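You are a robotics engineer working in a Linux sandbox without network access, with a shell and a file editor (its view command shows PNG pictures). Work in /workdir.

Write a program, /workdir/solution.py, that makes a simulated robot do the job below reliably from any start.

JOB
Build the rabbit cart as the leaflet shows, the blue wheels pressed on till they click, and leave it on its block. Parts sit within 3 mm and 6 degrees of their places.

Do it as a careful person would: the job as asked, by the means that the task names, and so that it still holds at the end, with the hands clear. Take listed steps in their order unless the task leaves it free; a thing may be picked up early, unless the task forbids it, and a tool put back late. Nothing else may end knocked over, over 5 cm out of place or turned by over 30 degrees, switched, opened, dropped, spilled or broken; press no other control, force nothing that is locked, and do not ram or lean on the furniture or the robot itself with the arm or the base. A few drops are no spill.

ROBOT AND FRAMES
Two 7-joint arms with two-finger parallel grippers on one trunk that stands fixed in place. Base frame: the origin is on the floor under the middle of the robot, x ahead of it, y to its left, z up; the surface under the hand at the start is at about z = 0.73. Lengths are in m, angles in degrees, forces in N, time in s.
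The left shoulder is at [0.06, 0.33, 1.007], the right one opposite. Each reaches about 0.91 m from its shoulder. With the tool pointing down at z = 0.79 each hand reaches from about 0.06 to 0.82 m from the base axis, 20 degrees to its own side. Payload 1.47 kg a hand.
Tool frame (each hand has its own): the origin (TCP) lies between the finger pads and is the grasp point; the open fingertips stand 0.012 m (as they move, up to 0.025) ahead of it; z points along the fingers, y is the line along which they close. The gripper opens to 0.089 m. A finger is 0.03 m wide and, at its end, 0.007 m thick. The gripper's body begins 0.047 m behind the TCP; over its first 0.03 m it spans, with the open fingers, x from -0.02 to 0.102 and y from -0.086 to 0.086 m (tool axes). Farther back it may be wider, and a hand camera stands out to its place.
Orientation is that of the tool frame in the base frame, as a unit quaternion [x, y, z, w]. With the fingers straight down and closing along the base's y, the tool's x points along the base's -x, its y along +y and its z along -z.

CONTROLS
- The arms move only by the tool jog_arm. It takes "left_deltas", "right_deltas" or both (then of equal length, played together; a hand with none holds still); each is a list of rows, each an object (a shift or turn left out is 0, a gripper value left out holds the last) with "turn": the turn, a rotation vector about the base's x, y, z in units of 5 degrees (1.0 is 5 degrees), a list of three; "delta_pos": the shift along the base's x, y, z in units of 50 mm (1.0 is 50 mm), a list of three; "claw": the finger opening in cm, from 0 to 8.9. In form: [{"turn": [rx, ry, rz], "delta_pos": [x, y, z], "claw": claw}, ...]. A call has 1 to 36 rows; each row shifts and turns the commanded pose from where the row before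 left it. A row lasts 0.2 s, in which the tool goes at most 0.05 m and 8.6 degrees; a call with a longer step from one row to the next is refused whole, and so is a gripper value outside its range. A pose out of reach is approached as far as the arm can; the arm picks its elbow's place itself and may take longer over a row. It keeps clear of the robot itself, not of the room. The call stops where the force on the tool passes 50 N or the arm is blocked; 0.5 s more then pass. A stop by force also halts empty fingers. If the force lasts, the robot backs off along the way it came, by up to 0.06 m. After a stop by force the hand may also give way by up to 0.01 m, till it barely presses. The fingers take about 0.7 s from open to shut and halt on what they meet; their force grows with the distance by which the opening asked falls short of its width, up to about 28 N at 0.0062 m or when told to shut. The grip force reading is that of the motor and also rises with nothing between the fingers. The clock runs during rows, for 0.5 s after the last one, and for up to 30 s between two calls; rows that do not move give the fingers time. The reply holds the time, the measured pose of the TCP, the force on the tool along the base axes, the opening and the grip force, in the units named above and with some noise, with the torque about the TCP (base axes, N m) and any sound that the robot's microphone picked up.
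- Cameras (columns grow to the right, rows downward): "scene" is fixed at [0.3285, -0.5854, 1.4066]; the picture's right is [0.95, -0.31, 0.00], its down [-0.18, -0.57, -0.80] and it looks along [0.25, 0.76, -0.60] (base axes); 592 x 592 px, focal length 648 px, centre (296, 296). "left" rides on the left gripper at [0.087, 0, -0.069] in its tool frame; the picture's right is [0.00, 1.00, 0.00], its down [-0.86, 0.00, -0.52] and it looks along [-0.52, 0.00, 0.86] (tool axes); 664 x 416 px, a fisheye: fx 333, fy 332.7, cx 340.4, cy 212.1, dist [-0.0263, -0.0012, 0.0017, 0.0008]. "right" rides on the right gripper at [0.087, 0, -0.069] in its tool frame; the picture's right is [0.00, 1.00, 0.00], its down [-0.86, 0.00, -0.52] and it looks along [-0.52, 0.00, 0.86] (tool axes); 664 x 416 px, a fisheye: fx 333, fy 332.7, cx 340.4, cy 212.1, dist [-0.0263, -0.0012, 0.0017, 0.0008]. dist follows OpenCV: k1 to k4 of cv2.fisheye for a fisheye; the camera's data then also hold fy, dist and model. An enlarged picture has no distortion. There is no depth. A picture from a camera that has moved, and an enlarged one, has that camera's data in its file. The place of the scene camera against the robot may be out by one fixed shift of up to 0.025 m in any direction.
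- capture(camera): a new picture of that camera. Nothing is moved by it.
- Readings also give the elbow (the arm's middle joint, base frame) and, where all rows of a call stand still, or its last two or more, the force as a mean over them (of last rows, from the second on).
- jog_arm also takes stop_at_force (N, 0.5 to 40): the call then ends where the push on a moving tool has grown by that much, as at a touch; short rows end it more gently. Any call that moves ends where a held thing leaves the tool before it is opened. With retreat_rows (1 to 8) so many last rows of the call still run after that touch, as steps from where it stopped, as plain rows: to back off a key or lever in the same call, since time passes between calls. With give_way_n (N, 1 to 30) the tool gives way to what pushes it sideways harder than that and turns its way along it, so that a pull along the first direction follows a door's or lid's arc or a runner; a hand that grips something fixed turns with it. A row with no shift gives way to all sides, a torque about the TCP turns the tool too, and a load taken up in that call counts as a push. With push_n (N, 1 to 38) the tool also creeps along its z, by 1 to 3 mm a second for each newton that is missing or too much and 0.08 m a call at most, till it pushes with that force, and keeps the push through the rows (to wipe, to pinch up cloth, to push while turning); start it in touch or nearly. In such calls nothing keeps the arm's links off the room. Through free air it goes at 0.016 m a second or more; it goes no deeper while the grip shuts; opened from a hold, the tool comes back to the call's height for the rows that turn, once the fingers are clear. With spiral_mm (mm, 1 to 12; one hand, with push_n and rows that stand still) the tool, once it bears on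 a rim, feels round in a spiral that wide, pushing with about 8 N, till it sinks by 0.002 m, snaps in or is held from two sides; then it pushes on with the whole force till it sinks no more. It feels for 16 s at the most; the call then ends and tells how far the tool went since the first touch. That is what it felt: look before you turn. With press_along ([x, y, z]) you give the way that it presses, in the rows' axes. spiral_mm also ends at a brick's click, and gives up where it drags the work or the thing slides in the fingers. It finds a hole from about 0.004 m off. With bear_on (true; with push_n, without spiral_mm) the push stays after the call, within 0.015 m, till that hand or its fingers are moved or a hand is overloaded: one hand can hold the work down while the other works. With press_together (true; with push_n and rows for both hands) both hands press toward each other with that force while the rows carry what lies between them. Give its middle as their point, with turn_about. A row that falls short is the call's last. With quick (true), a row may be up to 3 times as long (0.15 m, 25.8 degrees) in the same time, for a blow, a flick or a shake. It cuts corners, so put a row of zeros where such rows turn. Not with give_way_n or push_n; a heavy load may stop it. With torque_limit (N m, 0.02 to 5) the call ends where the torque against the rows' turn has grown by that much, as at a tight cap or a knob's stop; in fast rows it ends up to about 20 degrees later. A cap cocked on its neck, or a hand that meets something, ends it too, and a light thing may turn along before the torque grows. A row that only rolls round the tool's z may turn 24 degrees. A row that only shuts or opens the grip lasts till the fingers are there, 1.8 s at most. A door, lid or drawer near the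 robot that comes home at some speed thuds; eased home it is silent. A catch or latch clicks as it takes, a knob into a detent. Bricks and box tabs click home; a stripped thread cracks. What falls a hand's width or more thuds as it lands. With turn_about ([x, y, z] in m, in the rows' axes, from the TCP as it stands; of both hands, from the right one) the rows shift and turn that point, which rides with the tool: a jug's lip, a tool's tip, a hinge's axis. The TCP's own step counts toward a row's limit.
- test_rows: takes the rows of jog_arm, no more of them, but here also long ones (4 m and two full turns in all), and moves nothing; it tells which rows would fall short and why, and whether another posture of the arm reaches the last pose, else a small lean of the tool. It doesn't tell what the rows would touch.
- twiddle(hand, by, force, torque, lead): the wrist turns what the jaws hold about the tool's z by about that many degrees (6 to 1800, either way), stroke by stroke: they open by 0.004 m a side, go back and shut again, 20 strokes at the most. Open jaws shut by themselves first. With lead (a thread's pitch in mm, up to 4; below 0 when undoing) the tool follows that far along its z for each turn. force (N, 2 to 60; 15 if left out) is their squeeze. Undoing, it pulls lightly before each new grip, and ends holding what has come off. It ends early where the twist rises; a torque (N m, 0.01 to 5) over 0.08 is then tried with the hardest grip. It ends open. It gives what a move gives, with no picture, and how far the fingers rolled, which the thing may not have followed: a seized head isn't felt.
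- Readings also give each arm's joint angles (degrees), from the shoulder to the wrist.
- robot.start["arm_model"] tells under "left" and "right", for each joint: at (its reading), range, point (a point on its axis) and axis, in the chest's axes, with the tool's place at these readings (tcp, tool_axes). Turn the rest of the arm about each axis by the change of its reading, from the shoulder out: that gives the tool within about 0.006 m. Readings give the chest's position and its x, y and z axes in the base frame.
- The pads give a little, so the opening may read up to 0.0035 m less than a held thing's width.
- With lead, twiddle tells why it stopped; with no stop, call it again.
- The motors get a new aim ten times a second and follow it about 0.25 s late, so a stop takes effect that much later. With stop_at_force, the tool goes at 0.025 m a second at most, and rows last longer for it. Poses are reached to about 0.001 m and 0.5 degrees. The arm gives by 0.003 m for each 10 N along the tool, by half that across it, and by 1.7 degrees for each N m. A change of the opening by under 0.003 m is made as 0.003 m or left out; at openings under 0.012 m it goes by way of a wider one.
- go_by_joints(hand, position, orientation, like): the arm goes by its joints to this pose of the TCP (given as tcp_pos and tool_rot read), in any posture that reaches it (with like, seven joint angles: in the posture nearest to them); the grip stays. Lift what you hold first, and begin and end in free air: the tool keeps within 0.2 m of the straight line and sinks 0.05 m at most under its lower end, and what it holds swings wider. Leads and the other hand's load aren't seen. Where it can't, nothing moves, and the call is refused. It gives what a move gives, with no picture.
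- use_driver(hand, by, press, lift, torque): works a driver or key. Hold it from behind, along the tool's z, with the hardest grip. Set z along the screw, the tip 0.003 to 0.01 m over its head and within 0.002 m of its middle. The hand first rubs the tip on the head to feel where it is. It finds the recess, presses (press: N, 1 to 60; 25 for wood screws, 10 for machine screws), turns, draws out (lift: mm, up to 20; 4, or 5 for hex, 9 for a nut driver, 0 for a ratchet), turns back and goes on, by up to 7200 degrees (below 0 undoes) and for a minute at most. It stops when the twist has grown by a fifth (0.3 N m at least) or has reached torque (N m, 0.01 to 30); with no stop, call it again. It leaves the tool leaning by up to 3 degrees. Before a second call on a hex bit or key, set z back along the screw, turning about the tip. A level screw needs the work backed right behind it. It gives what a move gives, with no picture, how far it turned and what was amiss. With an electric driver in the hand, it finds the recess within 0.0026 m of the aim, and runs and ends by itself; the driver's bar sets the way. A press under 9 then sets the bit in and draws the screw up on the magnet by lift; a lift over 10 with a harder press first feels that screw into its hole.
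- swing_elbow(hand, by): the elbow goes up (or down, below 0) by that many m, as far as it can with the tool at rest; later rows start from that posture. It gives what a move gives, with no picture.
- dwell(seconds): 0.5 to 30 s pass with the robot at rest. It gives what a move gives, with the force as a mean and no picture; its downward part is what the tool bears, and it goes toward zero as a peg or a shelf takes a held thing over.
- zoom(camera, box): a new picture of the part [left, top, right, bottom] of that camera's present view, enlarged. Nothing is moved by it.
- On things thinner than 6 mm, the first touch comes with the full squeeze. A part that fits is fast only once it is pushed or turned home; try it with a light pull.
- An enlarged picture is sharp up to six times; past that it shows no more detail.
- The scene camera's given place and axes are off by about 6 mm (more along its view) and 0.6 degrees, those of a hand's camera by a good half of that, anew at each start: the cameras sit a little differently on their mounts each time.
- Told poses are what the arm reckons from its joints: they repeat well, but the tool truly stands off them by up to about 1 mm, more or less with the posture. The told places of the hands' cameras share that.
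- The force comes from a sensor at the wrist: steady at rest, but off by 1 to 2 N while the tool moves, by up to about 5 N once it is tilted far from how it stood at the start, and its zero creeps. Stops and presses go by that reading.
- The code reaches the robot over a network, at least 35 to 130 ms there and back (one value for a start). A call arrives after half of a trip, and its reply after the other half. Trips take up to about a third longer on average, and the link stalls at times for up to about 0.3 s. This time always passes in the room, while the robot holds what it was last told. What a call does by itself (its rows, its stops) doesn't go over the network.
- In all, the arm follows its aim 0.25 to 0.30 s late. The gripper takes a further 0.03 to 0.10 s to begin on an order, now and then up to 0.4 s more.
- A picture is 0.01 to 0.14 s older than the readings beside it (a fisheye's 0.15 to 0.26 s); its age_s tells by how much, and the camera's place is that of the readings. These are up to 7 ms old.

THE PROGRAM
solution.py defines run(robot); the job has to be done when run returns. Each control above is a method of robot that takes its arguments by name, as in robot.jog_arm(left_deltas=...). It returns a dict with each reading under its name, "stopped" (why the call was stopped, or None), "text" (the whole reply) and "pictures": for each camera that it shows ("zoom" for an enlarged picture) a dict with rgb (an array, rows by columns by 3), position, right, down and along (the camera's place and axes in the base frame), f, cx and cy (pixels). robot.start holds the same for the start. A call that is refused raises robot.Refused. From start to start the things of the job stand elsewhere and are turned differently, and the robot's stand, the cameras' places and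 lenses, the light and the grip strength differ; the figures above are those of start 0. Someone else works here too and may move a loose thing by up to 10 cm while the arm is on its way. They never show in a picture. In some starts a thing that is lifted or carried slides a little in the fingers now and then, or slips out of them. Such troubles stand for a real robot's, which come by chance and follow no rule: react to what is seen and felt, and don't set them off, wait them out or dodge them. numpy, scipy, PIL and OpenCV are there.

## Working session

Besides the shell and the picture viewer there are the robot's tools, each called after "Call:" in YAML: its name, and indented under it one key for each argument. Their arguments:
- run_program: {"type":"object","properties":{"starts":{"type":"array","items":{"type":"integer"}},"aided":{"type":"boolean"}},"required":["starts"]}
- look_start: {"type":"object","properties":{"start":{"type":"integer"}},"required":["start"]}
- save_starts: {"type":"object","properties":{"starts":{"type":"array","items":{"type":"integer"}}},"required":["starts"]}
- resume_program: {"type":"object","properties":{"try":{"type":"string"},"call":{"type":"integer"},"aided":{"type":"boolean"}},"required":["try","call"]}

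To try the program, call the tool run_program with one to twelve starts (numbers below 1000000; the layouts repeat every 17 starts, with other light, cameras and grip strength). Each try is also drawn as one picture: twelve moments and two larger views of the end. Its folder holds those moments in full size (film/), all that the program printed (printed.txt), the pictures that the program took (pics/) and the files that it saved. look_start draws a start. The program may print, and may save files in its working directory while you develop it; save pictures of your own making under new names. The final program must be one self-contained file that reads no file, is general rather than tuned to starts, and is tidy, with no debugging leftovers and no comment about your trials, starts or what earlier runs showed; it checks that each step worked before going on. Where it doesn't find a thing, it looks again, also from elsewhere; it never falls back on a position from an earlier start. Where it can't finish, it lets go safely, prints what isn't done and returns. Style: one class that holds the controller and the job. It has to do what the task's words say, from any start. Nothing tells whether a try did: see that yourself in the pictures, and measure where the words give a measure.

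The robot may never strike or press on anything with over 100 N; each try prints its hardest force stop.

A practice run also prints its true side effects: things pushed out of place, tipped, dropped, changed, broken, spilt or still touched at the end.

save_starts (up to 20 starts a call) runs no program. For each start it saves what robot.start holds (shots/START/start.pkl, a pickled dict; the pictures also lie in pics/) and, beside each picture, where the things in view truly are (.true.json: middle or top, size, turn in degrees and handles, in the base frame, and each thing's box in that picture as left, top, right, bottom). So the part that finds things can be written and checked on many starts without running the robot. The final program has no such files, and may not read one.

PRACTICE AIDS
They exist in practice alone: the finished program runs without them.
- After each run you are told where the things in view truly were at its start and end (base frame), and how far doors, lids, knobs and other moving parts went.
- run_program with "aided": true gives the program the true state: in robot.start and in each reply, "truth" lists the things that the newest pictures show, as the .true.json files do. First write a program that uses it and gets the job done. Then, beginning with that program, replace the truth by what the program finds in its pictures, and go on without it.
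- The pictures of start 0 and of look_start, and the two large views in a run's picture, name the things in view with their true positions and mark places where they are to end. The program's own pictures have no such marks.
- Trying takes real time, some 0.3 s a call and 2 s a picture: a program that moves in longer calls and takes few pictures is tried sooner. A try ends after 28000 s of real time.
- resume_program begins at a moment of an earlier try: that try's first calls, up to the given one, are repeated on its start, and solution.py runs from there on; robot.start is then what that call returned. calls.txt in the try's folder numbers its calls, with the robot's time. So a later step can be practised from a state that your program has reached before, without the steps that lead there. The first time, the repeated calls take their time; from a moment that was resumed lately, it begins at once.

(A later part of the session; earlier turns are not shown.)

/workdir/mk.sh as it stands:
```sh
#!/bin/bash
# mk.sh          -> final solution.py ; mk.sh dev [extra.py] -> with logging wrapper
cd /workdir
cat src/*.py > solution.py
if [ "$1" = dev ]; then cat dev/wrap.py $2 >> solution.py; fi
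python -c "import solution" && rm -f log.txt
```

```bash
cd /workdir; cat dev/wrap.py dev/drop.py dev/off.py dev/ik.py dev/ev.sh dev/sv.py dev/ed.py
```

```text
# ================= development wrapper (not part of the final program)
import pickle, time, traceback, copy
np.set_printoptions(precision=1, suppress=True, linewidth=220)
LOG = open('log.txt', 'w'); DEPTH = [0]; B = [None]; VIEWS = []
def L(*a): print('%6.1f' % B[0].state['clock'] + ' ' * DEPTH[0], *a, file=LOG, flush=True)
def short(a):
    if isinstance(a, Record): return getattr(a, 'name', None) or getattr(a, 'kind', None) or ('plan %s %s cost %.1f' % (a.part.kind, a.grasp.key, a.cost) + ' pad %s tool %s %s -> %s' % (inverse(a.grasp.pose)[:3, 3] * 1000, a.tool[:3, 3] * 1000, hl(a.tool), hl(frame(a.axes))) if hasattr(a, 'grasp') else 'rec')
    if isinstance(a, np.ndarray) and a.shape == (4, 4): return '%s%s' % (a[:3, 3] * 1000, hl(a))
    if isinstance(a, np.ndarray): return str(a * 1000) if a.ndim == 1 else 'M'
    if isinstance(a, list) and a and isinstance(a[0], Record): return '%dviews' % len(a)
    if isinstance(a, float): return '%.3g' % a
    if isinstance(a, dict): return 'dict'
    return str(a)
def hl(p):
    l, h = heading_of(p, 0); return '(h%.0f l%.0f,%.0f)' % (h, *np.degrees(l[:2]))
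def trace(name, after=None, enter=True):
    f = getattr(CartBuilder, name)
    def g(self, *a, **k):
        if enter: L(name, *map(short, a))
        DEPTH[0] += 1; t0 = time.process_time()
        try: r = f(self, *a, **k)
        except RuntimeError as e: L('!!', name, e); raise
        finally: DEPTH[0] -= 1
        if after: L('=' + name, *after(self, r, *a), '%.1fs' % (time.process_time() - t0))
        return r
    setattr(CartBuilder, name, g)
def ps(p): return '%s %s z%s x%s' % (p.kind, p.pose[:3, 3] * 1000, np.degrees(p.pose[:3, 2]), np.degrees(p.pose[:3, 0]) if p.kind not in ROUND else '')
def err(s, h, g): return 'e', (s.tool(h) - g)[:3, 3] * 1000, turn_between(g, s.tool(h)), 'F', s.force(h), 'STOP' if s.state['stopped'] else ''
for n in 'set_up feel_for_slot fit_part mount_wheel choose lay_better pick lift insert let_go set_down put_aside touch_cap park make_safe'.split(): trace(n)
trace('travel', lambda s, r, h, g: (h, short(g), *err(s, h, g)), False)
trace('feel', lambda s, r, h, g, *a: (r, *err(s, h, g)), False)
trace('settle', lambda s, r, h, g, *a: err(s, h, g), False)
trace('claw', lambda s, r, h, w: (h, w, s.width(h)), False)
trace('plan', lambda s, r, h, p, *a: (p.kind, short(r)), False)
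trace('find_board', lambda s, r, h: (h, r, inverse(s.to_board[h])[:3, 3] * 1000, turn_between(s.to_board[h], np.eye(4))[2].round(2)), False)
trace('calibrate', lambda s, r, h: (h, inverse(s.to_board[h])[:3, 3] * 1000, turn_between(s.to_board[h], np.eye(4))[2].round(2), 'mount', (s.mount[h] @ s.lens[h].camera - s.lens[h].camera)[:3, 3] * 1000), False)
trace('survey', lambda s, r: ['\n        ' + ps(p) for p in s.parts], False)
trace('line_up', lambda s, r, pl, *a: (a[1], {k: round(float(v), 2) for k, v in vars(offset_from(s.held.part, s.target(pl))).items()}), False)
trace('watch_entry', lambda s, r, pl, h: ({k: round(float(v), 2) for k, v in vars(offset_from(s.held.part, s.target(pl))).items()}, 'grip', s.held.grip[:3, 3] * 1000, np.degrees(s.held.grip[:3, 2]), ps(s.body)), False)
trace('press', lambda s, r, *a: (r,))
_fit = fit_thing; INS = [0]
def fit_thing(item, views, others, reach, *a):
    r = _fit(item, views, others, reach, *a)
    if not INS[0]: L('fit', getattr(item, 'kind', 'fingers'), 'agree %.2f/%d' % r[1:], 'd', (r[0] - item.pose)[:3, 3] * 1000, turn_between(item.pose, r[0]))
    return r
_search = search
def search(kind, views, known, near=None):
    INS[0] = 1; t0 = time.process_time(); r = _search(kind, views, known, near); INS[0] = 0
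    L('search', kind, 'near' if near is not None else '', None if r is None else ps(thing(kind, r)), '%.1fs' % (time.process_time() - t0)); return r
_look = CartBuilder.look
def look(self, hand, *a):
    t = self.to_board[hand]; v = _look(self, hand, *a)
    L('look#%d' % len(VIEWS), hand, 'f%d' % v.f, 'located' if v.located else 'UNLOCATED', (self.to_board[hand] - t)[:3, 3] * 1000)
    VIEWS.append(dict(jpg=cv2.imencode('.png', v.raw)[1], f=v.f, middle=v.middle, camera=v.camera, cast=v.cast, hands=[(self.width(h), self.tool(h)) for h in HANDS], things=[(t.kind, t.pose) for t in self.things()], hand=hand))
    return v
CartBuilder.look = look
_mv = make_view
def make_view(picture, *a):
    v = _mv(picture, *a); v.raw = picture['rgb']; return v
_call = CartBuilder.call; NCALL = [0]
LIMIT = [2400]; T0 = time.time()
def call(self, control, **k):
    if time.time() - T0 > LIMIT[0]: raise TimeoutError('dev limit')
    r = _call(self, control, **k)
    if r.get('heard'): L('HEARD', r['heard'])
    if r['stopped']: L('stopped:', r['stopped'][:90])
    if 'left_deltas' in k and 'right_deltas' in k: L('both', *[x for h in HANDS for x in (self.tool(h)[:3, 3] * 1000, self.force(h))])
    return r
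CartBuilder.call = call
_reaches = CartBuilder.reaches
def reaches(self, hand, pose):
    if time.time() - T0 > LIMIT[0]: raise TimeoutError('dev limit')
    f = self.robot.test_rows; got = []
    self.robot = Record(test_rows=lambda **k: (got.append(f(**k)), got[-1])[1], real=self.robot)
    try: r = _reaches(self, hand, pose)
    finally: self.robot = self.robot.real
    if not r: L('unreachable', short(pose))
    return r
CartBuilder.reaches = reaches
_init = CartBuilder.__init__
def init(self, robot): _init(self, robot); B[0] = self
CartBuilder.__init__ = init
STATES = []
def snap(name):
    f = getattr(CartBuilder, name)
    def g(self, *a):
        d = {k: v for k, v in vars(self).items() if k not in ('robot', 'state', 'fixtures', 'parts', 'body', 'held')}
        d.update(fixtures=[(t.kind, t.pose) for t in self.fixtures], parts=[(t.kind, t.pose) for t in self.parts], state={k: v for k, v in self.state.items() if k not in ('pictures', 'truth')})
        STATES.append((name, self.state['clock'], copy.deepcopy(d))); pickle.dump(STATES, open('states.pkl', 'wb'))
        return f(self, *a)
    setattr(CartBuilder, name, g)
for n in ('survey', 'fit_part', 'mount_wheel'): snap(n)
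def restore(run_name, clock):
    d = min(pickle.load(open('/workdir/runs/%s/states.pkl' % run_name, 'rb')), key=lambda s: abs(s[1] - clock))[2]
    def init(self, robot):
        vars(self).update(d); self.robot = robot; self.held = None; B[0] = self; self.state.update(robot.start)
        self.fixtures = [thing(*t) for t in d['fixtures']]; self.parts = [thing(*t) for t in d['parts']]; self.body = (self.of_kind('body') + [None])[0]
    CartBuilder.__init__ = init; CartBuilder.set_up = lambda self: None
ATTEMPTS = 6
_run = run
def run(robot):
    try: _run(robot)
    except Exception: traceback.print_exc(file=LOG); print(traceback.format_exc()[-600:])
    finally: pickle.dump(VIEWS, open('views.pkl', 'wb')); LOG.close(); print('clock', B[0].state['clock'], 'cpu %.0f' % time.process_time(), 'wall %.0f' % (time.time() - T0), 'looks', len(VIEWS), 'MB', __import__('resource').getrusage(0).ru_maxrss // 1024)
# ---- simulated drops
DROPS = {}; ARM = [None]; SEEN = Counter(); KINDS = [('axle', 'wheel', 'rabbit', 'carrot')]
_insert = CartBuilder.insert
def insert(self, place, hands):
    if not DROPS:
        rng = np.random.default_rng(int(self.robot.start.get('pictures', {}).get('left', {'rgb': np.zeros(1)})['rgb'].sum()))
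        for k in KINDS[0]: DROPS[k] = (0 if k == 'rabbit' else int(rng.integers(2)), rng.random())
        L('DROPS', DROPS)
    nth, share = DROPS.get(place.kind, (-1, 0))
    ARM[0] = [share, 0] if SEEN[place.kind] == nth else None
    SEEN[place.kind] += 1
    try: return _insert(self, place, hands)
    finally: ARM[0] = None
CartBuilder.insert = insert
_rows = CartBuilder.rows
def rows(self, hand, waypoints, step, degrees):
    r = _rows(self, hand, waypoints, step, degrees)
    if ARM[0] and self.held and self.held.hand == hand and step < .1:
        share, n = ARM[0]; ARM[0][1] += 1
        if n == (0 if share < .15 else 1):
            k = len(r) - 1 if n == 0 else int((share - .15) / .85 * len(r))
            r += [{}, {}, {}]; r[k] = dict(r[k], claw=(self.held.width + 7) / 10); r[k + 3] = dict(r[k + 3], claw=0)
            L('DROP', self.held.part.kind, k, len(r)); ARM[0] = None
    return r
CartBuilder.rows = rows
FAILS = Counter()
def guard(name):
    f = getattr(CartBuilder, name)
    def g(self, place):
        FAILS[place.name] += 1
        return f(self, place)
    setattr(CartBuilder, name, g)
guard('fit_part'); guard('mount_wheel')
_undone = CartBuilder.undone
def undone(self):
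    u = _undone(self); skip = [p for p in u if FAILS[p.name] >= 4 or p.kind not in KINDS[0] + ('body',)]
    return [p for p in u if not any(p is q for q in skip) and not (p.kind in ('wheel', 'body') and any(q.kind in ('axle', 'wheel') for q in skip))]
CartBuilder.undone = undone
ATTEMPTS = 14; LIMIT[0] = 4500
exec(open('/workdir/dev/vt.py').read())
def hl(p):
    l, h = heading_of(p, 0); return '(h%.0f l%.0f,%.0f)' % (h, *np.degrees(l[:2]))
def show(a): return 'None' if a is None else 'plan %s %s cost %.1f' % (a.part.kind, a.grasp.key, a.cost) + ' pad %s tool %s %s -> %s' % (inverse(a.grasp.pose)[:3, 3] * 1000, a.tool[:3, 3] * 1000, hl(a.tool), hl(frame(a.axes)))
def mock(B=(.66,.05)):
    st=pickle.load(open('/workdir/shots/0/start.pkl','rb'))
    b=CartBuilder(Record(start=st)); T,F=layout()
    for t in T:
        if t.kind in('axle','wheel'): t.pose[2,3]=.0255
    b.parts=T; b.fixtures+=F[1:]; b.body=T[0]; b.block=T[0].pose.copy()
    b.to_board={h:frame(origin=-np.array([B[0]-.045,B[1],.75])) for h in HANDS}
    b.nreach=0
    def reaches(hand,pose): b.nreach+=1; return True
    b.reaches=reaches
    return b
def plan_for(b,place,part):
    goal, style = before(b.seat(place), place, place.stages[-1]), tool_axes(*place.style)
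    t0=time.time(); b.nreach=0; p=b.plan(place.hand,part,goal,style); print(place.name,part.pose[:3,3]*1000,show(p),'%.1fs'%(time.time()-t0),b.nreach,flush=True); return p
if __name__=='__main__':
    b=mock()
    for place in PLACES[1:]:
        loose=[p for p in b.of_kind(place.kind) if not any(b.occupant(q) is p for q in PLACES[:PLACES.index(place)] if q.kind==place.kind)]
        ps=[x for x in (plan_for(b,place,p) for p in loose) if x]
        if not ps: break
        p=min(ps,key=lambda p:p.cost); p.part.pose=b.body.pose@place.pose
import pickle,numpy as np
from scipy.spatial.transform import Rotation as Rot
from scipy.optimize import least_squares
import sys; sys.path.insert(0,'/workdir/dev')
from base import *
st=pickle.load(open('/workdir/shots/0/start.pkl','rb'))
def fk(h,q):
    m=st['arm_model'][h]; R=np.eye(3); t=np.zeros(3)
    for a,p,ax,qq in zip(m['at'],m['point'],m['axis'],q):
        Ri=Rot.from_rotvec(np.radians(qq-a)*np.array(ax)/np.linalg.norm(ax)).as_matrix(); p=np.array(p)
        t=t+R@(p-Ri@p); R=R@Ri
    return R@np.array(m['tcp'])+t+[0,0,1.007], R@np.array(m['tool_axes']).T
def ik(h,p,R,q0=None):
    m=st['arm_model'][h]; lo,hi=np.array(m['range']).T
    q0=np.array([15,35,0,85,40,70,-90.]) if q0 is None else q0
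    def res(q):
        P,Q=fk(h,q); return np.r_[(P-p)*1000,np.degrees(Rot.from_matrix(Q@R.T).as_rotvec())*5,(q-q0)*.002]
    o=least_squares(res,q0,bounds=(lo,hi)); return o.x,np.linalg.norm(o.fun[:6])
if __name__=='__main__':
    np.set_printoptions(precision=0,suppress=True,linewidth=200)
    for B in ([.76,0],[.76,-.1],[.76,.05],[.56,-.1],[.56,.05],[.66,-.1]):
        B=np.array([*B,0]); print('B',B*1000)
        for name,h,p,az,tilt in [('rear L','left',[.045,.06,.785],-90,45),('rear L pre','left',[.045,.16,.82],-90,45),('rear R','right',[.045,-.06,.785],90,45),('rear R pre','right',[.045,-.12,.83],90,45),('pick outer','left',[-.15,.27,.78],-90,45),('pick blue','right',[-.15,-.14,.78],90,45),('carrot','right',[.038,.015,.88],90,0),('carrot25','right',[.038,.015,.88],25,30),('carrotpick','right',[.015,-.24,.81],25,30),('rabbit','right',[-.03,0,.89],180,0),('rabbit0','right',[-.03,0,.89],0,0)]:
            out=[]
            for pitch in (0,15,30):
                q,e=ik(h,B+p,tool(az,tilt,pitch)); out.append('%5.1f %-38s'%(e,q))
            print('  %-11s'%name,*out)
#!/bin/bash
# events of a run
grep -E "search|^ *[0-9.]+ {1,2}!!|HEARD|[0-9] fit_part|[0-9] mount_wheel|lay_better|DROP |feel_for_slot|=plan|set_down" /workdir/runs/$1/log.txt | tail -n +${2:-9} | sed -E 's/ +/ /g; s/\[ /[/g; s/plan (axle|wheel|rabbit|carrot) plan/plan/; s/ [0-9.]+s$//' | cut -c1-150 | awk '{k=$0; sub(/^ *[0-9.]+ /,"",k)} k!=p{print} {p=k}'
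"""sv.py run n n n ... : draws logged views with the known things' outlines"""
exec(open('/workdir/dev/vt.py').read())
import glob
def views(run):
    return pickle.load(open(glob.glob(f'/workdir/runs/{run}*/views.pkl')[0],'rb'))
def mkview(d):
    rgb=cv2.imdecode(d['jpg'],1); v=make_view(dict(rgb=rgb,f=d['f'],cx=d['middle'][0]+.5,cy=d['middle'][1]+.5),d['camera'],d['cast']); v.raw=rgb
    v.hands=[Record(pieces=hand_pieces(round(w)),pose=p) for w,p in d['hands']]; v.things=[thing(k,p) for k,p in d['things']]; return v
if __name__=='__main__':
    D=views(sys.argv[1]); ims=[]
    for n in sys.argv[2:]:
        raw=n.endswith('r'); n=int(n.rstrip('r')); v=mkview(D[n])
        after=[thing(k,p) for k,p in D[min(n+1,len(D)-1) if n>=0 else n]['things']]
        im=v.raw.copy() if raw else draw(v,[t for t in v.things if t.kind in MARKS],v.things)
        cv2.putText(im,str(n),(5,25),0,.8,(255,255,0),2); ims.append(im)
    mosaic(ims,min(3,len(ims)) if len(ims)<7 else 4,size=None if len(ims)<3 else 560 if len(ims)<7 else 440)
class Ed:
    def __init__(s,p): s.p=p; s.s=open(p).read()
    def __enter__(s): return s
    def __exit__(s,t,*a):
        if t is None: open(s.p,'w').write(s.s)
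    def sub(s,a,b):
        assert s.s.count(a)==1,(s.s.count(a),a); s.s=s.s.replace(a,b)
    def span(s,start,end,new):
        assert s.s.count(start)==1,(s.s.count(start),start); i=s.s.index(start); j=s.s.index(end,i); s.s=s.s[:i]+new+s.s[j:]
G,V,P,J,W=['/workdir/'+n for n in ('src/1_geometry.py','src/2_vision.py','src/3_plans.py','src/4_job.py','dev/wrap.py')]
```

```bash
cd /workdir; ls runs; for r in runs/02[0-3]*; do echo "$r: $(grep -h -i -E 'Mishap|Not done|built|Stopped' $r/printed.txt | tr '\n' ' ' | cut -c1-330)"; done; cat dev/vt.py
```

```text
001_start0
003_start0
004_start0
005_start0
006_start0
007_start0
008_start0
009_start0
010_start0
011_start0
012_start0
013_start1
013_start10
013_start11
013_start12
013_start2
013_start3
013_start4
013_start5
013_start6
013_start7
013_start8
013_start9
014_start0
015_start0
016_start0
016_start10
016_start13
016_start14
016_start16
016_start2
016_start5
016_start7
017_start0
018_start0
019_start0
020_start0
021_start1
021_start2
021_start8
022_start1
022_start10
022_start12
022_start14
022_start3
022_start6
023_start11
023_start12
023_start13
023_start14
023_start15
023_start16
023_start19
023_start27
023_start4
023_start5
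023_start7
023_start9
024_start11
025_start16
026_start16
027_start16
028_start16
029_start16
030_start16
031_start16
032_start16
033_start11
033_start13
033_start16
033_start19
033_start3
033_start7
runs/020_start0: The rabbit cart is built. 
runs/021_start1: Mishap: the right camera does not show its fingers clearly. Mishap: the right camera does not show its fingers clearly. Mishap: the right camera does not show its fingers clearly. Mishap: the right camera does not show its fingers clearly. Not done: the body on its block, the rear axle, the front axle, the rear blue wheel, the f
runs/021_start2: Mishap: the rabbit is not where it was expected. The rabbit cart is built. 
runs/021_start8: The rabbit cart is built. 
runs/022_start1: The rabbit cart is built. 
runs/022_start10: Mishap: the wheel is not where it was expected. Mishap: the rear blue wheel is not in place yet. Mishap: the carrot does not go in. Mishap: the carrot slipped out of the fingers. The rabbit cart is built. 
runs/022_start12: Mishap: the axle is not where it was expected. Mishap: the body has slid too far in the fingers. Mishap: the fingers did not close on the body as planned. Mishap: the fingers did not close on the body as planned. Mishap: the fingers did not close on the body as planned. Mishap: the fingers did not close on the body as planned. N
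runs/022_start14: Mishap: the wheel is not where it was expected. Mishap: the rear blue wheel is not in place yet. Mishap: the wheel lies where it cannot be gripped. Mishap: the wheel lies where it cannot be gripped. Mishap: the wheel lies where it cannot be gripped. Mishap: the wheel lies where it cannot be gripped. Not done: the rear blue wheel
runs/022_start3: The rabbit cart is built. 
runs/022_start6: Mishap: the axle is not where it was expected. The rabbit cart is built. 
runs/023_start11: Mishap: the rabbit does not go in. The rabbit cart is built. 
runs/023_start12: 
runs/023_start13: The rabbit cart is built. 
runs/023_start14: The rabbit cart is built. 
runs/023_start15: The rabbit cart is built. 
runs/023_start16: Mishap: the body is not where it was expected. Mishap: the body does not go in. Mishap: the body does not go in. Mishap: the body does not go in. Mishap: the body does not go in. Not done: the body on its block, the rabbit, the first carrot, the second carrot. 
runs/023_start19: Mishap: the body is not where it was expected. Mishap: the body is not where it was expected. Mishap: the body is not where it was expected. The rabbit cart is built. 
runs/023_start27: The rabbit cart is built. 
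runs/023_start4: The rabbit cart is built. 
runs/023_start5: The rabbit cart is built. 
runs/023_start7: The rabbit cart is built. 
runs/023_start9: The rabbit cart is built. 
import pickle,time,sys
exec(''.join(open(f'/workdir/src/{n}').read() for n in ('1_geometry.py','2_vision.py','3_plans.py','4_job.py')))
np.set_printoptions(precision=2,suppress=True,linewidth=220)
def layout(B0=(.045,0)):
    b=np.array([*B0,0]); T=[thing('body',frame(origin=b))]
    for k,p,R in [('axle',(-.15,.249,.0257),turn(X,90)),('axle',(-.15,.104,.0257),turn(X,90)),('wheel',(-.15,-.061,.0257),turn(X,-90)),('wheel',(-.15,-.126,.0257),turn(X,-90)),('rabbit',(-.15,-.195,0),np.eye(3)),('carrot',(-.06,-.24,0),np.eye(3)),('carrot',(.015,-.24,0),np.eye(3))]:
        T.append(thing(k,frame(R,b+p)))
    F=[thing('board',np.eye(4))]+[thing(t.kind+' holder',frame(origin=t.pose[:3,3]*[1,1,0])) for t in T]
    return T,F
def load(run,B=None,quiet=True):
    log=pickle.load(open(f'/workdir/runs/{run}/log.pkl','rb'))
    if log[-1]['tag']=='B': B=log.pop()['B']
    W=frame(origin=-np.array([B[0]-.045,B[1],.75])); V={}; E={}
    for e in log:
        h=e['cam']
        if h=='scene' or e['pic'].get('model'): continue
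        tools={k:W@frame(Rotation.from_quat(e['read'][k+'_tool_rot']).as_matrix(),e['read'][k+'_tcp_pos']) for k in HANDS}
        told=W@camera_of(e['pic']); T=tools[h]
        v=make_view(e['pic'],T@E.get(h,np.eye(4))@inverse(T)@told,np.zeros(2)); v.raw=e['pic']['rgb']; v.tool=T; v.width=e['read'][h+'_width']; v.hand=h
        v.hands=[Record(pieces=hand_pieces(round(e['read'][k+'_width']*1000)),pose=tools[k]) for k in HANDS]
        t0=time.time()
        if h not in E and e['pic']['f']<300: fit_camera(v,lambda v,r:edge_sightings(v,thing('board',np.eye(4)),[],r),[.015,.008,.004,.002],.005,.5)
        a=fit_camera(v,grid_sightings,[.004,.002,.001] if h in E or e['pic']['f']<300 else [.009,.004,.002,.001],.002 if h in E else .005,.3)
        if a: E[h]=inverse(T)@v.camera@inverse(told)@T
        D=inverse(T)@v.camera@inverse(told)@T
        if not quiet: print('%-8s'%e['tag'],'cast',v.cast,a,'dt',1000*T[:3,:3].T@(v.camera-told)[:3,3],'dr',turn_between(np.eye(4),D),'%.2fs'%(time.time()-t0))
        v.ok=a; V[e['tag']]=v
    return V
PAL={'mat':(0,90,70),'green':(0,255,0),'red':(255,0,0),'orange':(255,140,0),'blue':(0,60,255),'card':(170,130,70),'yellow':(255,255,0),'grey':(128,128,128)}
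def classes(v): return sum(m[...,None]*np.array(PAL[k]) for k,m in v.likeness.items() if k in PAL).astype(np.uint8)
def draw(v,items,others,im=None):
    im=np.clip(v.rgb,0,255).astype(np.uint8) if im is None else im
    for it in items:
        o=[x for x in others if x is not it]
        P=outline(v,it,o)[0]; seen,_=edge_sightings(v,it,o,.0007)
        good=seen[abs((seen[:,:3]*seen[:,3:6]).sum(1)-seen[:,6])<2*seen[:,7]+.00015,:3]
        for Q,c in ((P,(255,255,255)),(good,(255,0,255))):
            for u in project(v,Q)[0]: cv2.circle(im,(int(u[0]*16),int(u[1]*16)),18,c,-1,cv2.LINE_AA,4)
    return im
def mosaic(ims,cols,name='m1',size=None):
    if size: ims=[cv2.resize(i,(size,size),interpolation=cv2.INTER_AREA) for i in ims]
    ims=ims+[np.zeros_like(ims[0])]*(-len(ims)%cols)
    cv2.imwrite(f'/workdir/pics/{name}.png',np.vstack([np.hstack(ims[i:i+cols]) for i in range(0,len(ims),cols)])[...,::-1])
```

```bash
cd /workdir; ./mk.sh dev; rm -rf /tmp/src_034; cp -r src /tmp/src_034; tail -3 solution.py | cut -c1-100
```

```text
    try: _run(robot)
    except Exception: traceback.print_exc(file=LOG); print(traceback.format_exc()[-600:])
    finally: pickle.dump(VIEWS, open('views.pkl', 'wb')); LOG.close(); print('clock', B[0].state['cl
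```

Call:
run_program:
  starts: [36,40,45,50,35,44,46,37]

```text
start 36: the program ran to its end; ended at 496 s after 428 calls; force stops 0; side effects: none; picture: runs/034_start36/film.png
truly, at the start (base frame, m): red wheel axle middle [0.61, 0.205, 0.775], turned 90.0 degrees; wooden carrot middle [0.7, -0.24, 0.787], turned -90.0 degrees; red wheel axle middle [0.61, 0.06, 0.775], turned 90.0 degrees; wooden carrot middle [0.775, -0.24, 0.787], turned -90.0 degrees; rabbit driver middle [0.611, -0.195, 0.796], turned -90.0 degrees; blue wheel middle [0.61, -0.061, 0.775], turned -64.0 degrees; blue wheel middle [0.61, -0.126, 0.775], turned -64.0 degrees; cart body middle [0.76, 0.0, 0.798], turned -90.0 degrees
truly, at the end (base frame, m): red wheel axle middle [0.716, 0.001, 0.78], turned -174.0 degrees; wooden carrot middle [0.799, 0.016, 0.833], turned -110.0 degrees; red wheel axle middle [0.806, 0.002, 0.78], turned 1.0 degrees; wooden carrot middle [0.8, -0.015, 0.833], turned -80.0 degrees; rabbit driver middle [0.732, 0.0, 0.846], turned -89.0 degrees; blue wheel middle [0.807, -0.044, 0.78], turned 1.0 degrees; blue wheel middle [0.717, -0.045, 0.78], turned 1.0 degrees; cart body middle [0.761, 0.0, 0.798], turned -89.0 degrees; cart board middle [0.715, 0.0, 0.757], turned -90.0 degrees
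The rabbit cart is built.
clock 495.8 cpu 106 wall 1236 looks 92 MB 289

start 40: the program ran to its end; ended at 484 s after 404 calls; force stops 0; side effects: none; picture: runs/034_start40/film.png
truly, at the start (base frame, m): red wheel axle middle [0.61, 0.205, 0.775], turned 90.0 degrees; wooden carrot middle [0.7, -0.24, 0.787], turned -90.0 degrees; red wheel axle middle [0.61, 0.06, 0.775], turned 90.0 degrees; wooden carrot middle [0.775, -0.24, 0.787], turned -90.0 degrees; rabbit driver middle [0.611, -0.195, 0.796], turned -90.0 degrees; blue wheel middle [0.61, -0.061, 0.775], turned -64.0 degrees; blue wheel middle [0.61, -0.126, 0.775], turned -64.0 degrees
truly, at the end (base frame, m): red wheel axle middle [0.715, 0.003, 0.78], turned -166.0 degrees; wooden carrot middle [0.798, 0.015, 0.833], turned -112.0 degrees; red wheel axle middle [0.805, 0.002, 0.78], turned 0.0 degrees; wooden carrot middle [0.799, -0.014, 0.833], turned -80.0 degrees; rabbit driver middle [0.732, 0.0, 0.846], turned -90.0 degrees; blue wheel middle [0.805, -0.044, 0.78], turned 0.0 degrees; blue wheel middle [0.715, -0.043, 0.78], turned 179.0 degrees; cart body middle [0.76, 0.001, 0.798], turned -90.0 degrees; cart board middle [0.715, 0.0, 0.757], turned -90.0 degrees
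The rabbit cart is built.
clock 484.2 cpu 98 wall 1224 looks 78 MB 272

start 45: the program ran to its end; ended at 476 s after 340 calls; force stops 0; side effects: none; picture: runs/034_start45/film.png
truly, at the start (base frame, m): red wheel axle middle [0.41, 0.155, 0.775], turned 90.0 degrees; wooden carrot middle [0.5, -0.29, 0.787], turned -90.0 degrees; red wheel axle middle [0.41, 0.01, 0.775], turned 90.0 degrees; wooden carrot middle [0.575, -0.29, 0.787], turned -90.0 degrees; rabbit driver middle [0.411, -0.245, 0.796], turned -90.0 degrees; blue wheel middle [0.41, -0.111, 0.775], turned -64.0 degrees; blue wheel middle [0.41, -0.176, 0.775], turned -64.0 degrees; cart body middle [0.56, -0.05, 0.798], turned -90.0 degrees; cart board middle [0.515, -0.05, 0.757], turned -90.0 degrees
truly, at the end (base frame, m): red wheel axle middle [0.513, -0.049, 0.78], turned -173.0 degrees; wooden carrot middle [0.598, -0.065, 0.833], turned -90.0 degrees; red wheel axle middle [0.604, -0.049, 0.78], turned -170.0 degrees; wooden carrot middle [0.597, -0.035, 0.833], turned -90.0 degrees; rabbit driver middle [0.53, -0.051, 0.846], turned -90.0 degrees; blue wheel middle [0.604, -0.095, 0.78], turned -180.0 degrees; blue wheel middle [0.514, -0.095, 0.78], turned 0.0 degrees; cart body middle [0.559, -0.05, 0.798], turned -90.0 degrees; cart board middle [0.515, -0.05, 0.757], turned -90.0 degrees
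The rabbit cart is built.
clock 476.1 cpu 92 wall 1132 looks 82 MB 283

start 50: the program ran to its end; ended at 478 s after 332 calls; force stops 0; side effects: none; picture: runs/034_start50/film.png
truly, at the start (base frame, m): red wheel axle middle [0.46, 0.255, 0.775], turned 90.0 degrees; wooden carrot middle [0.55, -0.19, 0.787], turned -90.0 degrees; red wheel axle middle [0.46, 0.11, 0.775], turned 90.0 degrees; wooden carrot middle [0.625, -0.19, 0.787], turned -90.0 degrees; rabbit driver middle [0.461, -0.145, 0.796], turned -90.0 degrees; blue wheel middle [0.46, -0.011, 0.775], turned -64.0 degrees; blue wheel middle [0.46, -0.076, 0.775], turned -64.0 degrees; cart body middle [0.61, 0.05, 0.798], turned -90.0 degrees; cart board middle [0.565, 0.05, 0.757], turned -90.0 degrees
truly, at the end (base frame, m): red wheel axle middle [0.656, 0.05, 0.78], turned 178.0 degrees; wooden carrot middle [0.648, 0.035, 0.833], turned -90.0 degrees; red wheel axle middle [0.565, 0.051, 0.78], turned -176.0 degrees; wooden carrot middle [0.648, 0.065, 0.833], turned -90.0 degrees; rabbit driver middle [0.581, 0.05, 0.846], turned -90.0 degrees; blue wheel middle [0.655, 0.004, 0.78], turned 0.0 degrees; blue wheel middle [0.564, 0.005, 0.78], turned 0.0 degrees; cart body middle [0.61, 0.05, 0.798], turned -90.0 degrees; cart board middle [0.565, 0.05, 0.757], turned -90.0 degrees
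The rabbit cart is built.
clock 477.5 cpu 93 wall 1111 looks 79 MB 278

start 35: the program ran to its end; ended at 478 s after 308 calls; force stops 0; side effects: none; picture: runs/034_start35/film.png
truly, at the start (base frame, m): red wheel axle middle [0.51, 0.105, 0.775], turned 90.0 degrees; wooden carrot middle [0.6, -0.34, 0.787], turned -90.0 degrees; red wheel axle middle [0.51, -0.04, 0.775], turned 90.0 degrees; wooden carrot middle [0.675, -0.34, 0.787], turned -90.0 degrees; rabbit driver middle [0.511, -0.295, 0.796], turned -90.0 degrees; blue wheel middle [0.51, -0.161, 0.775], turned -64.0 degrees; blue wheel middle [0.51, -0.226, 0.775], turned -64.0 degrees; cart body middle [0.66, -0.1, 0.798], turned -90.0 degrees; cart board middle [0.615, -0.1, 0.757], turned -90.0 degrees
truly, at the end (base frame, m): red wheel axle middle [0.615, -0.099, 0.78], turned -50.0 degrees; wooden carrot middle [0.6, -0.34, 0.787], turned -90.0 degrees; red wheel axle middle [0.705, -0.098, 0.78], turned -47.0 degrees; wooden carrot middle [0.675, -0.34, 0.787], turned -90.0 degrees; rabbit driver middle [0.569, -0.156, 0.752], turned -62.0 degrees; blue wheel middle [0.706, -0.144, 0.78], turned 1.0 degrees; blue wheel middle [0.615, -0.145, 0.78], turned -180.0 degrees; cart body middle [0.66, -0.1, 0.798], turned -89.0 degrees; cart board middle [0.615, -0.1, 0.757], turned -90.0 degrees
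Mishap: the rabbit slipped out of the fingers.
Mishap: the rabbit lies where it cannot be gripped.
Mishap: the rabbit lies where it cannot be gripped.
Mishap: the rabbit lies where it cannot be gripped.
Mishap: the rabbit lies where it cannot be gripped.
Not done: the rabbit, the first carrot, the second carrot.
clock 478.2 cpu 90 wall 1028 looks 64 MB 293

start 44: the program ran to its end; ended at 471 s after 319 calls; force stops 0; side effects: none; picture: runs/034_start44/film.png
truly, at the start (base frame, m): red wheel axle middle [0.41, 0.105, 0.775], turned 90.0 degrees; wooden carrot middle [0.5, -0.34, 0.787], turned -90.0 degrees; red wheel axle middle [0.41, -0.04, 0.775], turned 90.0 degrees; wooden carrot middle [0.575, -0.34, 0.787], turned -90.0 degrees; rabbit driver middle [0.411, -0.295, 0.796], turned -90.0 degrees; blue wheel middle [0.41, -0.161, 0.775], turned -64.0 degrees; blue wheel middle [0.41, -0.226, 0.775], turned -64.0 degrees; cart body middle [0.56, -0.1, 0.798], turned -90.0 degrees; cart board middle [0.515, -0.1, 0.757], turned -90.0 degrees
truly, at the end (base frame, m): red wheel axle middle [0.516, -0.098, 0.78], turned -172.0 degrees; wooden carrot middle [0.599, -0.114, 0.833], turned -90.0 degrees; red wheel axle middle [0.606, -0.098, 0.78], turned -175.0 degrees; wooden carrot middle [0.599, -0.084, 0.833], turned -100.0 degrees; rabbit driver middle [0.532, -0.099, 0.846], turned -90.0 degrees; blue wheel middle [0.606, -0.144, 0.78], turned 0.0 degrees; blue wheel middle [0.516, -0.144, 0.78], turned 0.0 degrees; cart body middle [0.561, -0.099, 0.798], turned -90.0 degrees; cart board middle [0.515, -0.1, 0.757], turned -90.0 degrees; cart leaflet middle [0.839, 0.002, 0.863], turned -80.0 degrees
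The rabbit cart is built.
clock 470.8 cpu 90 wall 1078 looks 77 MB 273

start 46: the program ran to its end; ended at 460 s after 330 calls; force stops 0; side effects: none; picture: runs/034_start46/film.png
truly, at the start (base frame, m): red wheel axle middle [0.51, 0.255, 0.775], turned 90.0 degrees; wooden carrot middle [0.6, -0.19, 0.787], turned -90.0 degrees; red wheel axle middle [0.51, 0.11, 0.775], turned 90.0 degrees; wooden carrot middle [0.675, -0.19, 0.787], turned -90.0 degrees; rabbit driver middle [0.511, -0.145, 0.796], turned -90.0 degrees; blue wheel middle [0.51, -0.011, 0.775], turned -64.0 degrees; blue wheel middle [0.51, -0.076, 0.775], turned -64.0 degrees; cart body middle [0.66, 0.05, 0.798], turned -90.0 degrees; cart board middle [0.615, 0.05, 0.757], turned -90.0 degrees
truly, at the end (base frame, m): red wheel axle middle [0.615, 0.051, 0.78], turned 178.0 degrees; wooden carrot middle [0.697, 0.036, 0.833], turned -90.0 degrees; red wheel axle middle [0.704, 0.052, 0.78], turned -175.0 degrees; wooden carrot middle [0.697, 0.065, 0.833], turned -90.0 degrees; rabbit driver middle [0.63, 0.05, 0.846], turned -90.0 degrees; blue wheel middle [0.704, 0.006, 0.78], turned 0.0 degrees; blue wheel middle [0.615, 0.005, 0.78], turned 0.0 degrees; cart body middle [0.66, 0.05, 0.798], turned -90.0 degrees; cart board middle [0.615, 0.05, 0.757], turned -90.0 degrees; cart leaflet middle [0.926, 0.131, 0.863], turned -97.0 degrees
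The rabbit cart is built.
clock 460.2 cpu 91 wall 1111 looks 79 MB 280

start 37: the program ran to its end; ended at 481 s after 334 calls; force stops 0; side effects: none; picture: runs/034_start37/film.png
truly, at the start (base frame, m): red wheel axle middle [0.56, 0.255, 0.775], turned 90.0 degrees; wooden carrot middle [0.65, -0.19, 0.787], turned -90.0 degrees; red wheel axle middle [0.56, 0.11, 0.775], turned 90.0 degrees; wooden carrot middle [0.725, -0.19, 0.787], turned -90.0 degrees; rabbit driver middle [0.561, -0.145, 0.796], turned -90.0 degrees; blue wheel middle [0.56, -0.011, 0.775], turned -64.0 degrees; blue wheel middle [0.56, -0.076, 0.775], turned -64.0 degrees
truly, at the end (base frame, m): red wheel axle middle [0.665, 0.05, 0.78], turned 175.0 degrees; wooden carrot middle [0.749, 0.035, 0.833], turned -80.0 degrees; red wheel axle middle [0.755, 0.051, 0.78], turned 178.0 degrees; wooden carrot middle [0.748, 0.066, 0.833], turned -100.0 degrees; rabbit driver middle [0.681, 0.05, 0.846], turned -89.0 degrees; blue wheel middle [0.756, 0.005, 0.78], turned 1.0 degrees; blue wheel middle [0.665, 0.004, 0.78], turned 0.0 degrees; cart body middle [0.71, 0.05, 0.798], turned -89.0 degrees; cart board middle [0.665, 0.05, 0.757], turned -90.0 degrees
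The rabbit cart is built.
clock 480.8 cpu 94 wall 1118 looks 82 MB 282
```

View /workdir/runs/034_start35/film.png

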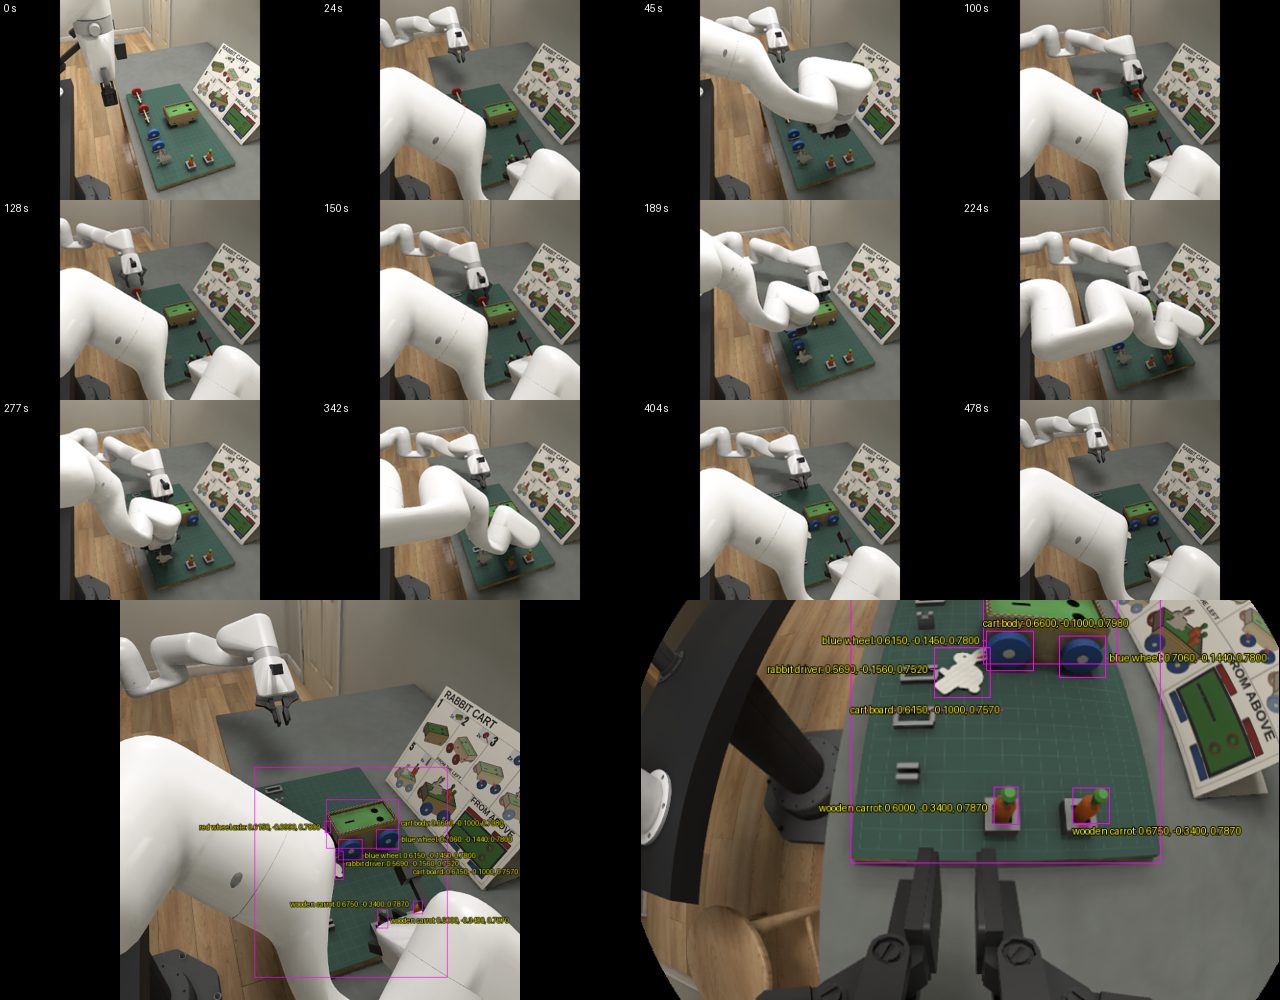

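```bash
cd /workdir; grep -n -A45 "fit_part the rabbit" runs/034_start35/log.txt | head -100 | cut -c1-200
```

```text
351: 336.9 fit_part the rabbit
352- 340.4  =travel left [ 15.4 160.1 110. ](h-90 l-60,-0) e [-0.4  0.5 -0.1] [ 0.   0.1 -0. ] F [-0.  -1.1 -1.1]  0.0s
353- 340.4  choose the rabbit
354- 340.4   =plan rabbit plan rabbit (5, -1, 200) cost 0.1 pad [-17.7   0.   57.5] tool [-107.9 -194.8   60. ] (h-0 l0,-20) -> (h1 l0,-20) 0.1s
355- 340.4  pick plan rabbit (5, -1, 200) cost 0.1 pad [-17.7   0.   57.5] tool [-107.9 -194.8   60. ] (h-0 l0,-20) -> (h1 l0,-20)
356- 341.9   =claw right 24 23.900000000000002 0.0s
357- 350.5    =feel True e [0.1 0.3 0.1] [0.1 0.2 0.2] F [-0.2  0.2 -0.4]  0.0s
358- 350.5   =travel right [-107.9 -194.8  105. ](h-0 l0,-20) e [0.1 0.3 0.1] [0.1 0.2 0.2] F [-0.2  0.2 -0.4]  0.1s
359- 350.5   look#47 right f529 located [0.3 1.3 0.4]
360- 350.5   fit rabbit agree 0.84/255 d [-0.5  0.1 -0. ] [ 0.1  0.6 -0.1]
361- 355.6   =feel True e [ 0.3  0.2 -0.3] [0.2 0.2 0.1] F [-0.3  0.5 -0.4]  0.0s
362- 355.6   =settle e [ 0.3  0.2 -0.3] [0.2 0.2 0.1] F [-0.3  0.5 -0.4]  0.0s
363- 357.0   =claw right 0 4.8 0.0s
364- 357.0  insert the rabbit ('left', 'right')
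365- 357.0   lift
366- 361.8    !! travel the rabbit slipped out of the fingers
367- 361.8   !! insert the rabbit slipped out of the fingers
368: 361.8  !! fit_part the rabbit slipped out of the fingers
369- 361.8 make_safe
370- 361.8  park left
371- 364.5   =travel left [-50. 330. 180.](h-90 l-50,-0) e [-0.3 -0.1  0. ] [-0.2 -0.1  0.1] F [-0.1 -1.  -1.1]  0.0s
372- 366.7   =claw left 14 14.1 0.0s
373- 366.7  park right
374- 375.8    =feel True e [-0.4  0.3 -0.4] [ 0.2 -0.2 -0. ] F [-0.1 -0.1  1.2]  0.0s
375- 375.8   =travel right [ -50. -330.  180.](h90 l50,-0) e [-0.4  0.3 -0.4] [ 0.2 -0.2 -0. ] F [-0.1 -0.1  1.2]  0.0s
376- 378.3   =claw right 14 14.1 0.0s
377- 379.5  look#48 left f314 located [-0.  -0.1  0.2]
378- 382.1  look#49 left f313 located [ 0.1 -0.1  0.4]
379- 382.1  park left
380- 384.9   =travel left [-50. 330. 180.](h-90 l-50,-0) e [0.  0.  0.9] [ 0.2 -0.2  0.2] F [-0.  -1.  -1.1]  0.0s
381- 387.0  look#50 right f316 located [ 0.1 -1.2 -0.4]
382- 389.6  look#51 right f316 located [ 0.  -0.1  0.3]
383- 389.6  park right
384- 392.4   =travel right [ -50. -330.  180.](h90 l50,-0) e [-0.6 -0.1  0.3] [ 0.1 -0.4  0.1] F [ 0.3 -0.3  1.7]  0.0s
385- 393.3  fit body agree 0.79/922 d [ 0.1 -0.  -0.3] [-0.1 -0.  -0. ]
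386- 393.3  fit axle agree 0.95/102 d [1.  0.3 0.2] [-0.   0.  -0.3]
387- 393.3  fit axle agree 1.00/110 d [ 0. -0.  0.] [-0.1  0.1  0. ]
388- 393.3  fit wheel agree 0.99/100 d [1.2 0.1 0.4] [ 0.2 -0.   0.5]
389- 393.3  fit wheel agree 0.99/111 d [-0.  -0.   0.2] [-0.   0.   0.1]
390- 393.3  fit carrot agree 0.90/70 d [ 0.1 -0.   0. ] [ 0.  -0.1 -0. ]
391- 393.3  fit carrot agree 0.83/64 d [ 0.1 -0.1  0. ] [-0.1 -0.  -0. ]
392- 393.3  fit rabbit agree 0.00/21 d [0. 0. 0.] [0. 0. 0.]
393- 393.3  fit rabbit agree 0.00/21 d [0. 0. 0.] [0. 0. 0.]
394- 393.3  search rabbit  rabbit [-80.2 -87.3   2.4] z[42.  38.9  1.4] x[ 39.  -42.   -1.1] 6.5s
395- 393.3 =survey 
396-        body [45.4  0.2 -0.2] z[-0.   0.1 57.3] x[57.3  0.7  0. ] 
397-        axle [89.7 46.3 30.3] z[  0.4 -57.3   0.3] x 
398-        axle [-0.3 45.2 30.1] z[  0.6 -57.3   0.3] x 
399-        wheel [ 90.9 -44.   30.5] z[-1.  57.3  0.4] x 
400-        wheel [  0.5 -44.8  30.2] z[-0.6 57.3  0.4] x 
401-        carrot [  60.2 -239.7   -0.4] z[ 0.  -0.1 57.3] x 
402-        carrot [ -15.  -239.5   -1. ] z[ 0.2 -0.3 57.3] x 
403-        rabbit [-80.2 -87.3   2.4] z[42.  38.9  1.4] x[ 39.  -42.   -1.1] 9.4s
404: 393.3 fit_part the rabbit
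405- 403.5  =travel left [ 15.4 160.1 110. ](h-90 l-60,-0) e [-0.2 -0.8 -0.8] [-0.2  0.1 -0.3] F [-0.  -1.2 -0.9]  0.0s
406- 403.5  choose the rabbit
407- 403.5   =plan rabbit None 0.0s
408- 403.5   lay_better rabbit right
409- 403.5    =plan rabbit None 0.0s
410- 403.5    =plan rabbit None 0.0s
411- 403.5    =plan rabbit None 0.0s
412- 403.5    =plan rabbit None 0.0s
413- 403.5   !! choose the rabbit lies where it cannot be gripped
414: 403.5  !! fit_part the rabbit lies where it cannot be gripped
415- 403.5 make_safe
416- 403.5  park left
417- 406.4   =travel left [-50. 330. 180.](h-90 l-50,-0) e [-0.3  0.7  0.4] [-0.2 -0.1  0.2] F [-0.  -1.1 -1. ]  0.0s
418- 407.4  park right
419- 408.6  look#52 left f311 located [ 0.1 -0.1 -0.4]
420- 411.1  look#53 left f313 located [0.1 0.2 0.7]
421- 411.1  park left
422- 413.9   =travel left [-50. 330. 180.](h-90 l-50,-0) e [-0.1 -0.4 -0. ] [-0.1 -0.1 -0.1] F [-0.  -1.2 -0.9]  0.0s
423- 416.0  look#54 right f313 located [ 0.1  0.1 -0.6]
424- 418.6  look#55 right f316 located [-0.3 -0.1  0.7]
425- 418.6  park right
426- 421.4   =travel right [ -50. -330.  180.](h90 l50,-0) e [-0.5  0.1  0.5] [ 0.3 -0.1 -0.1] F [ 0.1 -0.2  1.7]  0.0s
427- 422.3  fit body agree 0.83/922 d [ 0.1  0.1 -0. ] [ 0.1 -0.   0. ]
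428- 422.3  fit axle agree 0.95/102 d [ 0.1 -0.  -0. ] [-0.  -0.   0.2]
429- 422.3  fit axle agree 1.00/110 d [0. 0. 0.] [-0.   0.1 -0. ]
430- 422.3  fit wheel agree 0.98/99 d [ 0.1  0.1 -0.1] [-0.1 -0.1  0.2]
431- 422.3  fit wheel agree 0.97/110 d [ 0.   0.1 -0. ] [ 0.1 -0.1  0.1]
432- 422.3  fit carrot agree 0.90/69 d [-0. -0. -0.] [-0.  0.  0.]
433- 422.3  fit carrot agree 0.81/62 d [ 0.  -0.1  0.1] [-0. -0. -0.]
434- 422.3  fit rabbit agree 0.53/373 d [ 0.  -0.   0.1] [0.2 0.2 0. ]
435- 422.3  fit rabbit agree 0.53/384 d [ 0.2 -0.   0.5] [-1.2  1.   0.6]
436- 422.3 =survey 
437-        body [45.5  0.3 -0.2] z[-0.  -0.  57.3] x[57.3  0.7  0. ] 
438-        axle [89.7 46.3 30.3] z[  0.6 -57.3   0.3] x 
439-        axle [-0.3 45.3 30.1] z[  0.6 -57.3   0.3] x 
440-        wheel [ 91.  -43.9  30.4] z[-1.3 57.3  0.4] x 
441-        wheel [  0.5 -44.8  30.2] z[-0.7 57.3  0.4] x 
442-        carrot [  60.2 -239.7   -0.4] z[ 0.  -0.  57.3] x 
443-        carrot [ -15.  -239.5   -0.9] z[ 0.1 -0.3 57.3] x 
444-        rabbit [-80.1 -87.3   2.9] z[41.6 39.4 -0.1] x[ 39.4 -41.6  -0.8] 3.6s
445: 422.3 fit_part the rabbit
446- 426.8  =travel left [ 15.4 160.1 110. ](h-90 l-60,-0) e [-0.1 -0.  -0.7] [0.2 0.1 0.3] F [-0.1 -1.1 -1. ]  0.0s
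447- 426.8  choose the rabbit
448- 426.8   =plan rabbit None 0.0s
449- 426.8   lay_better rabbit right
450- 426.8    =plan rabbit None 0.0s
```

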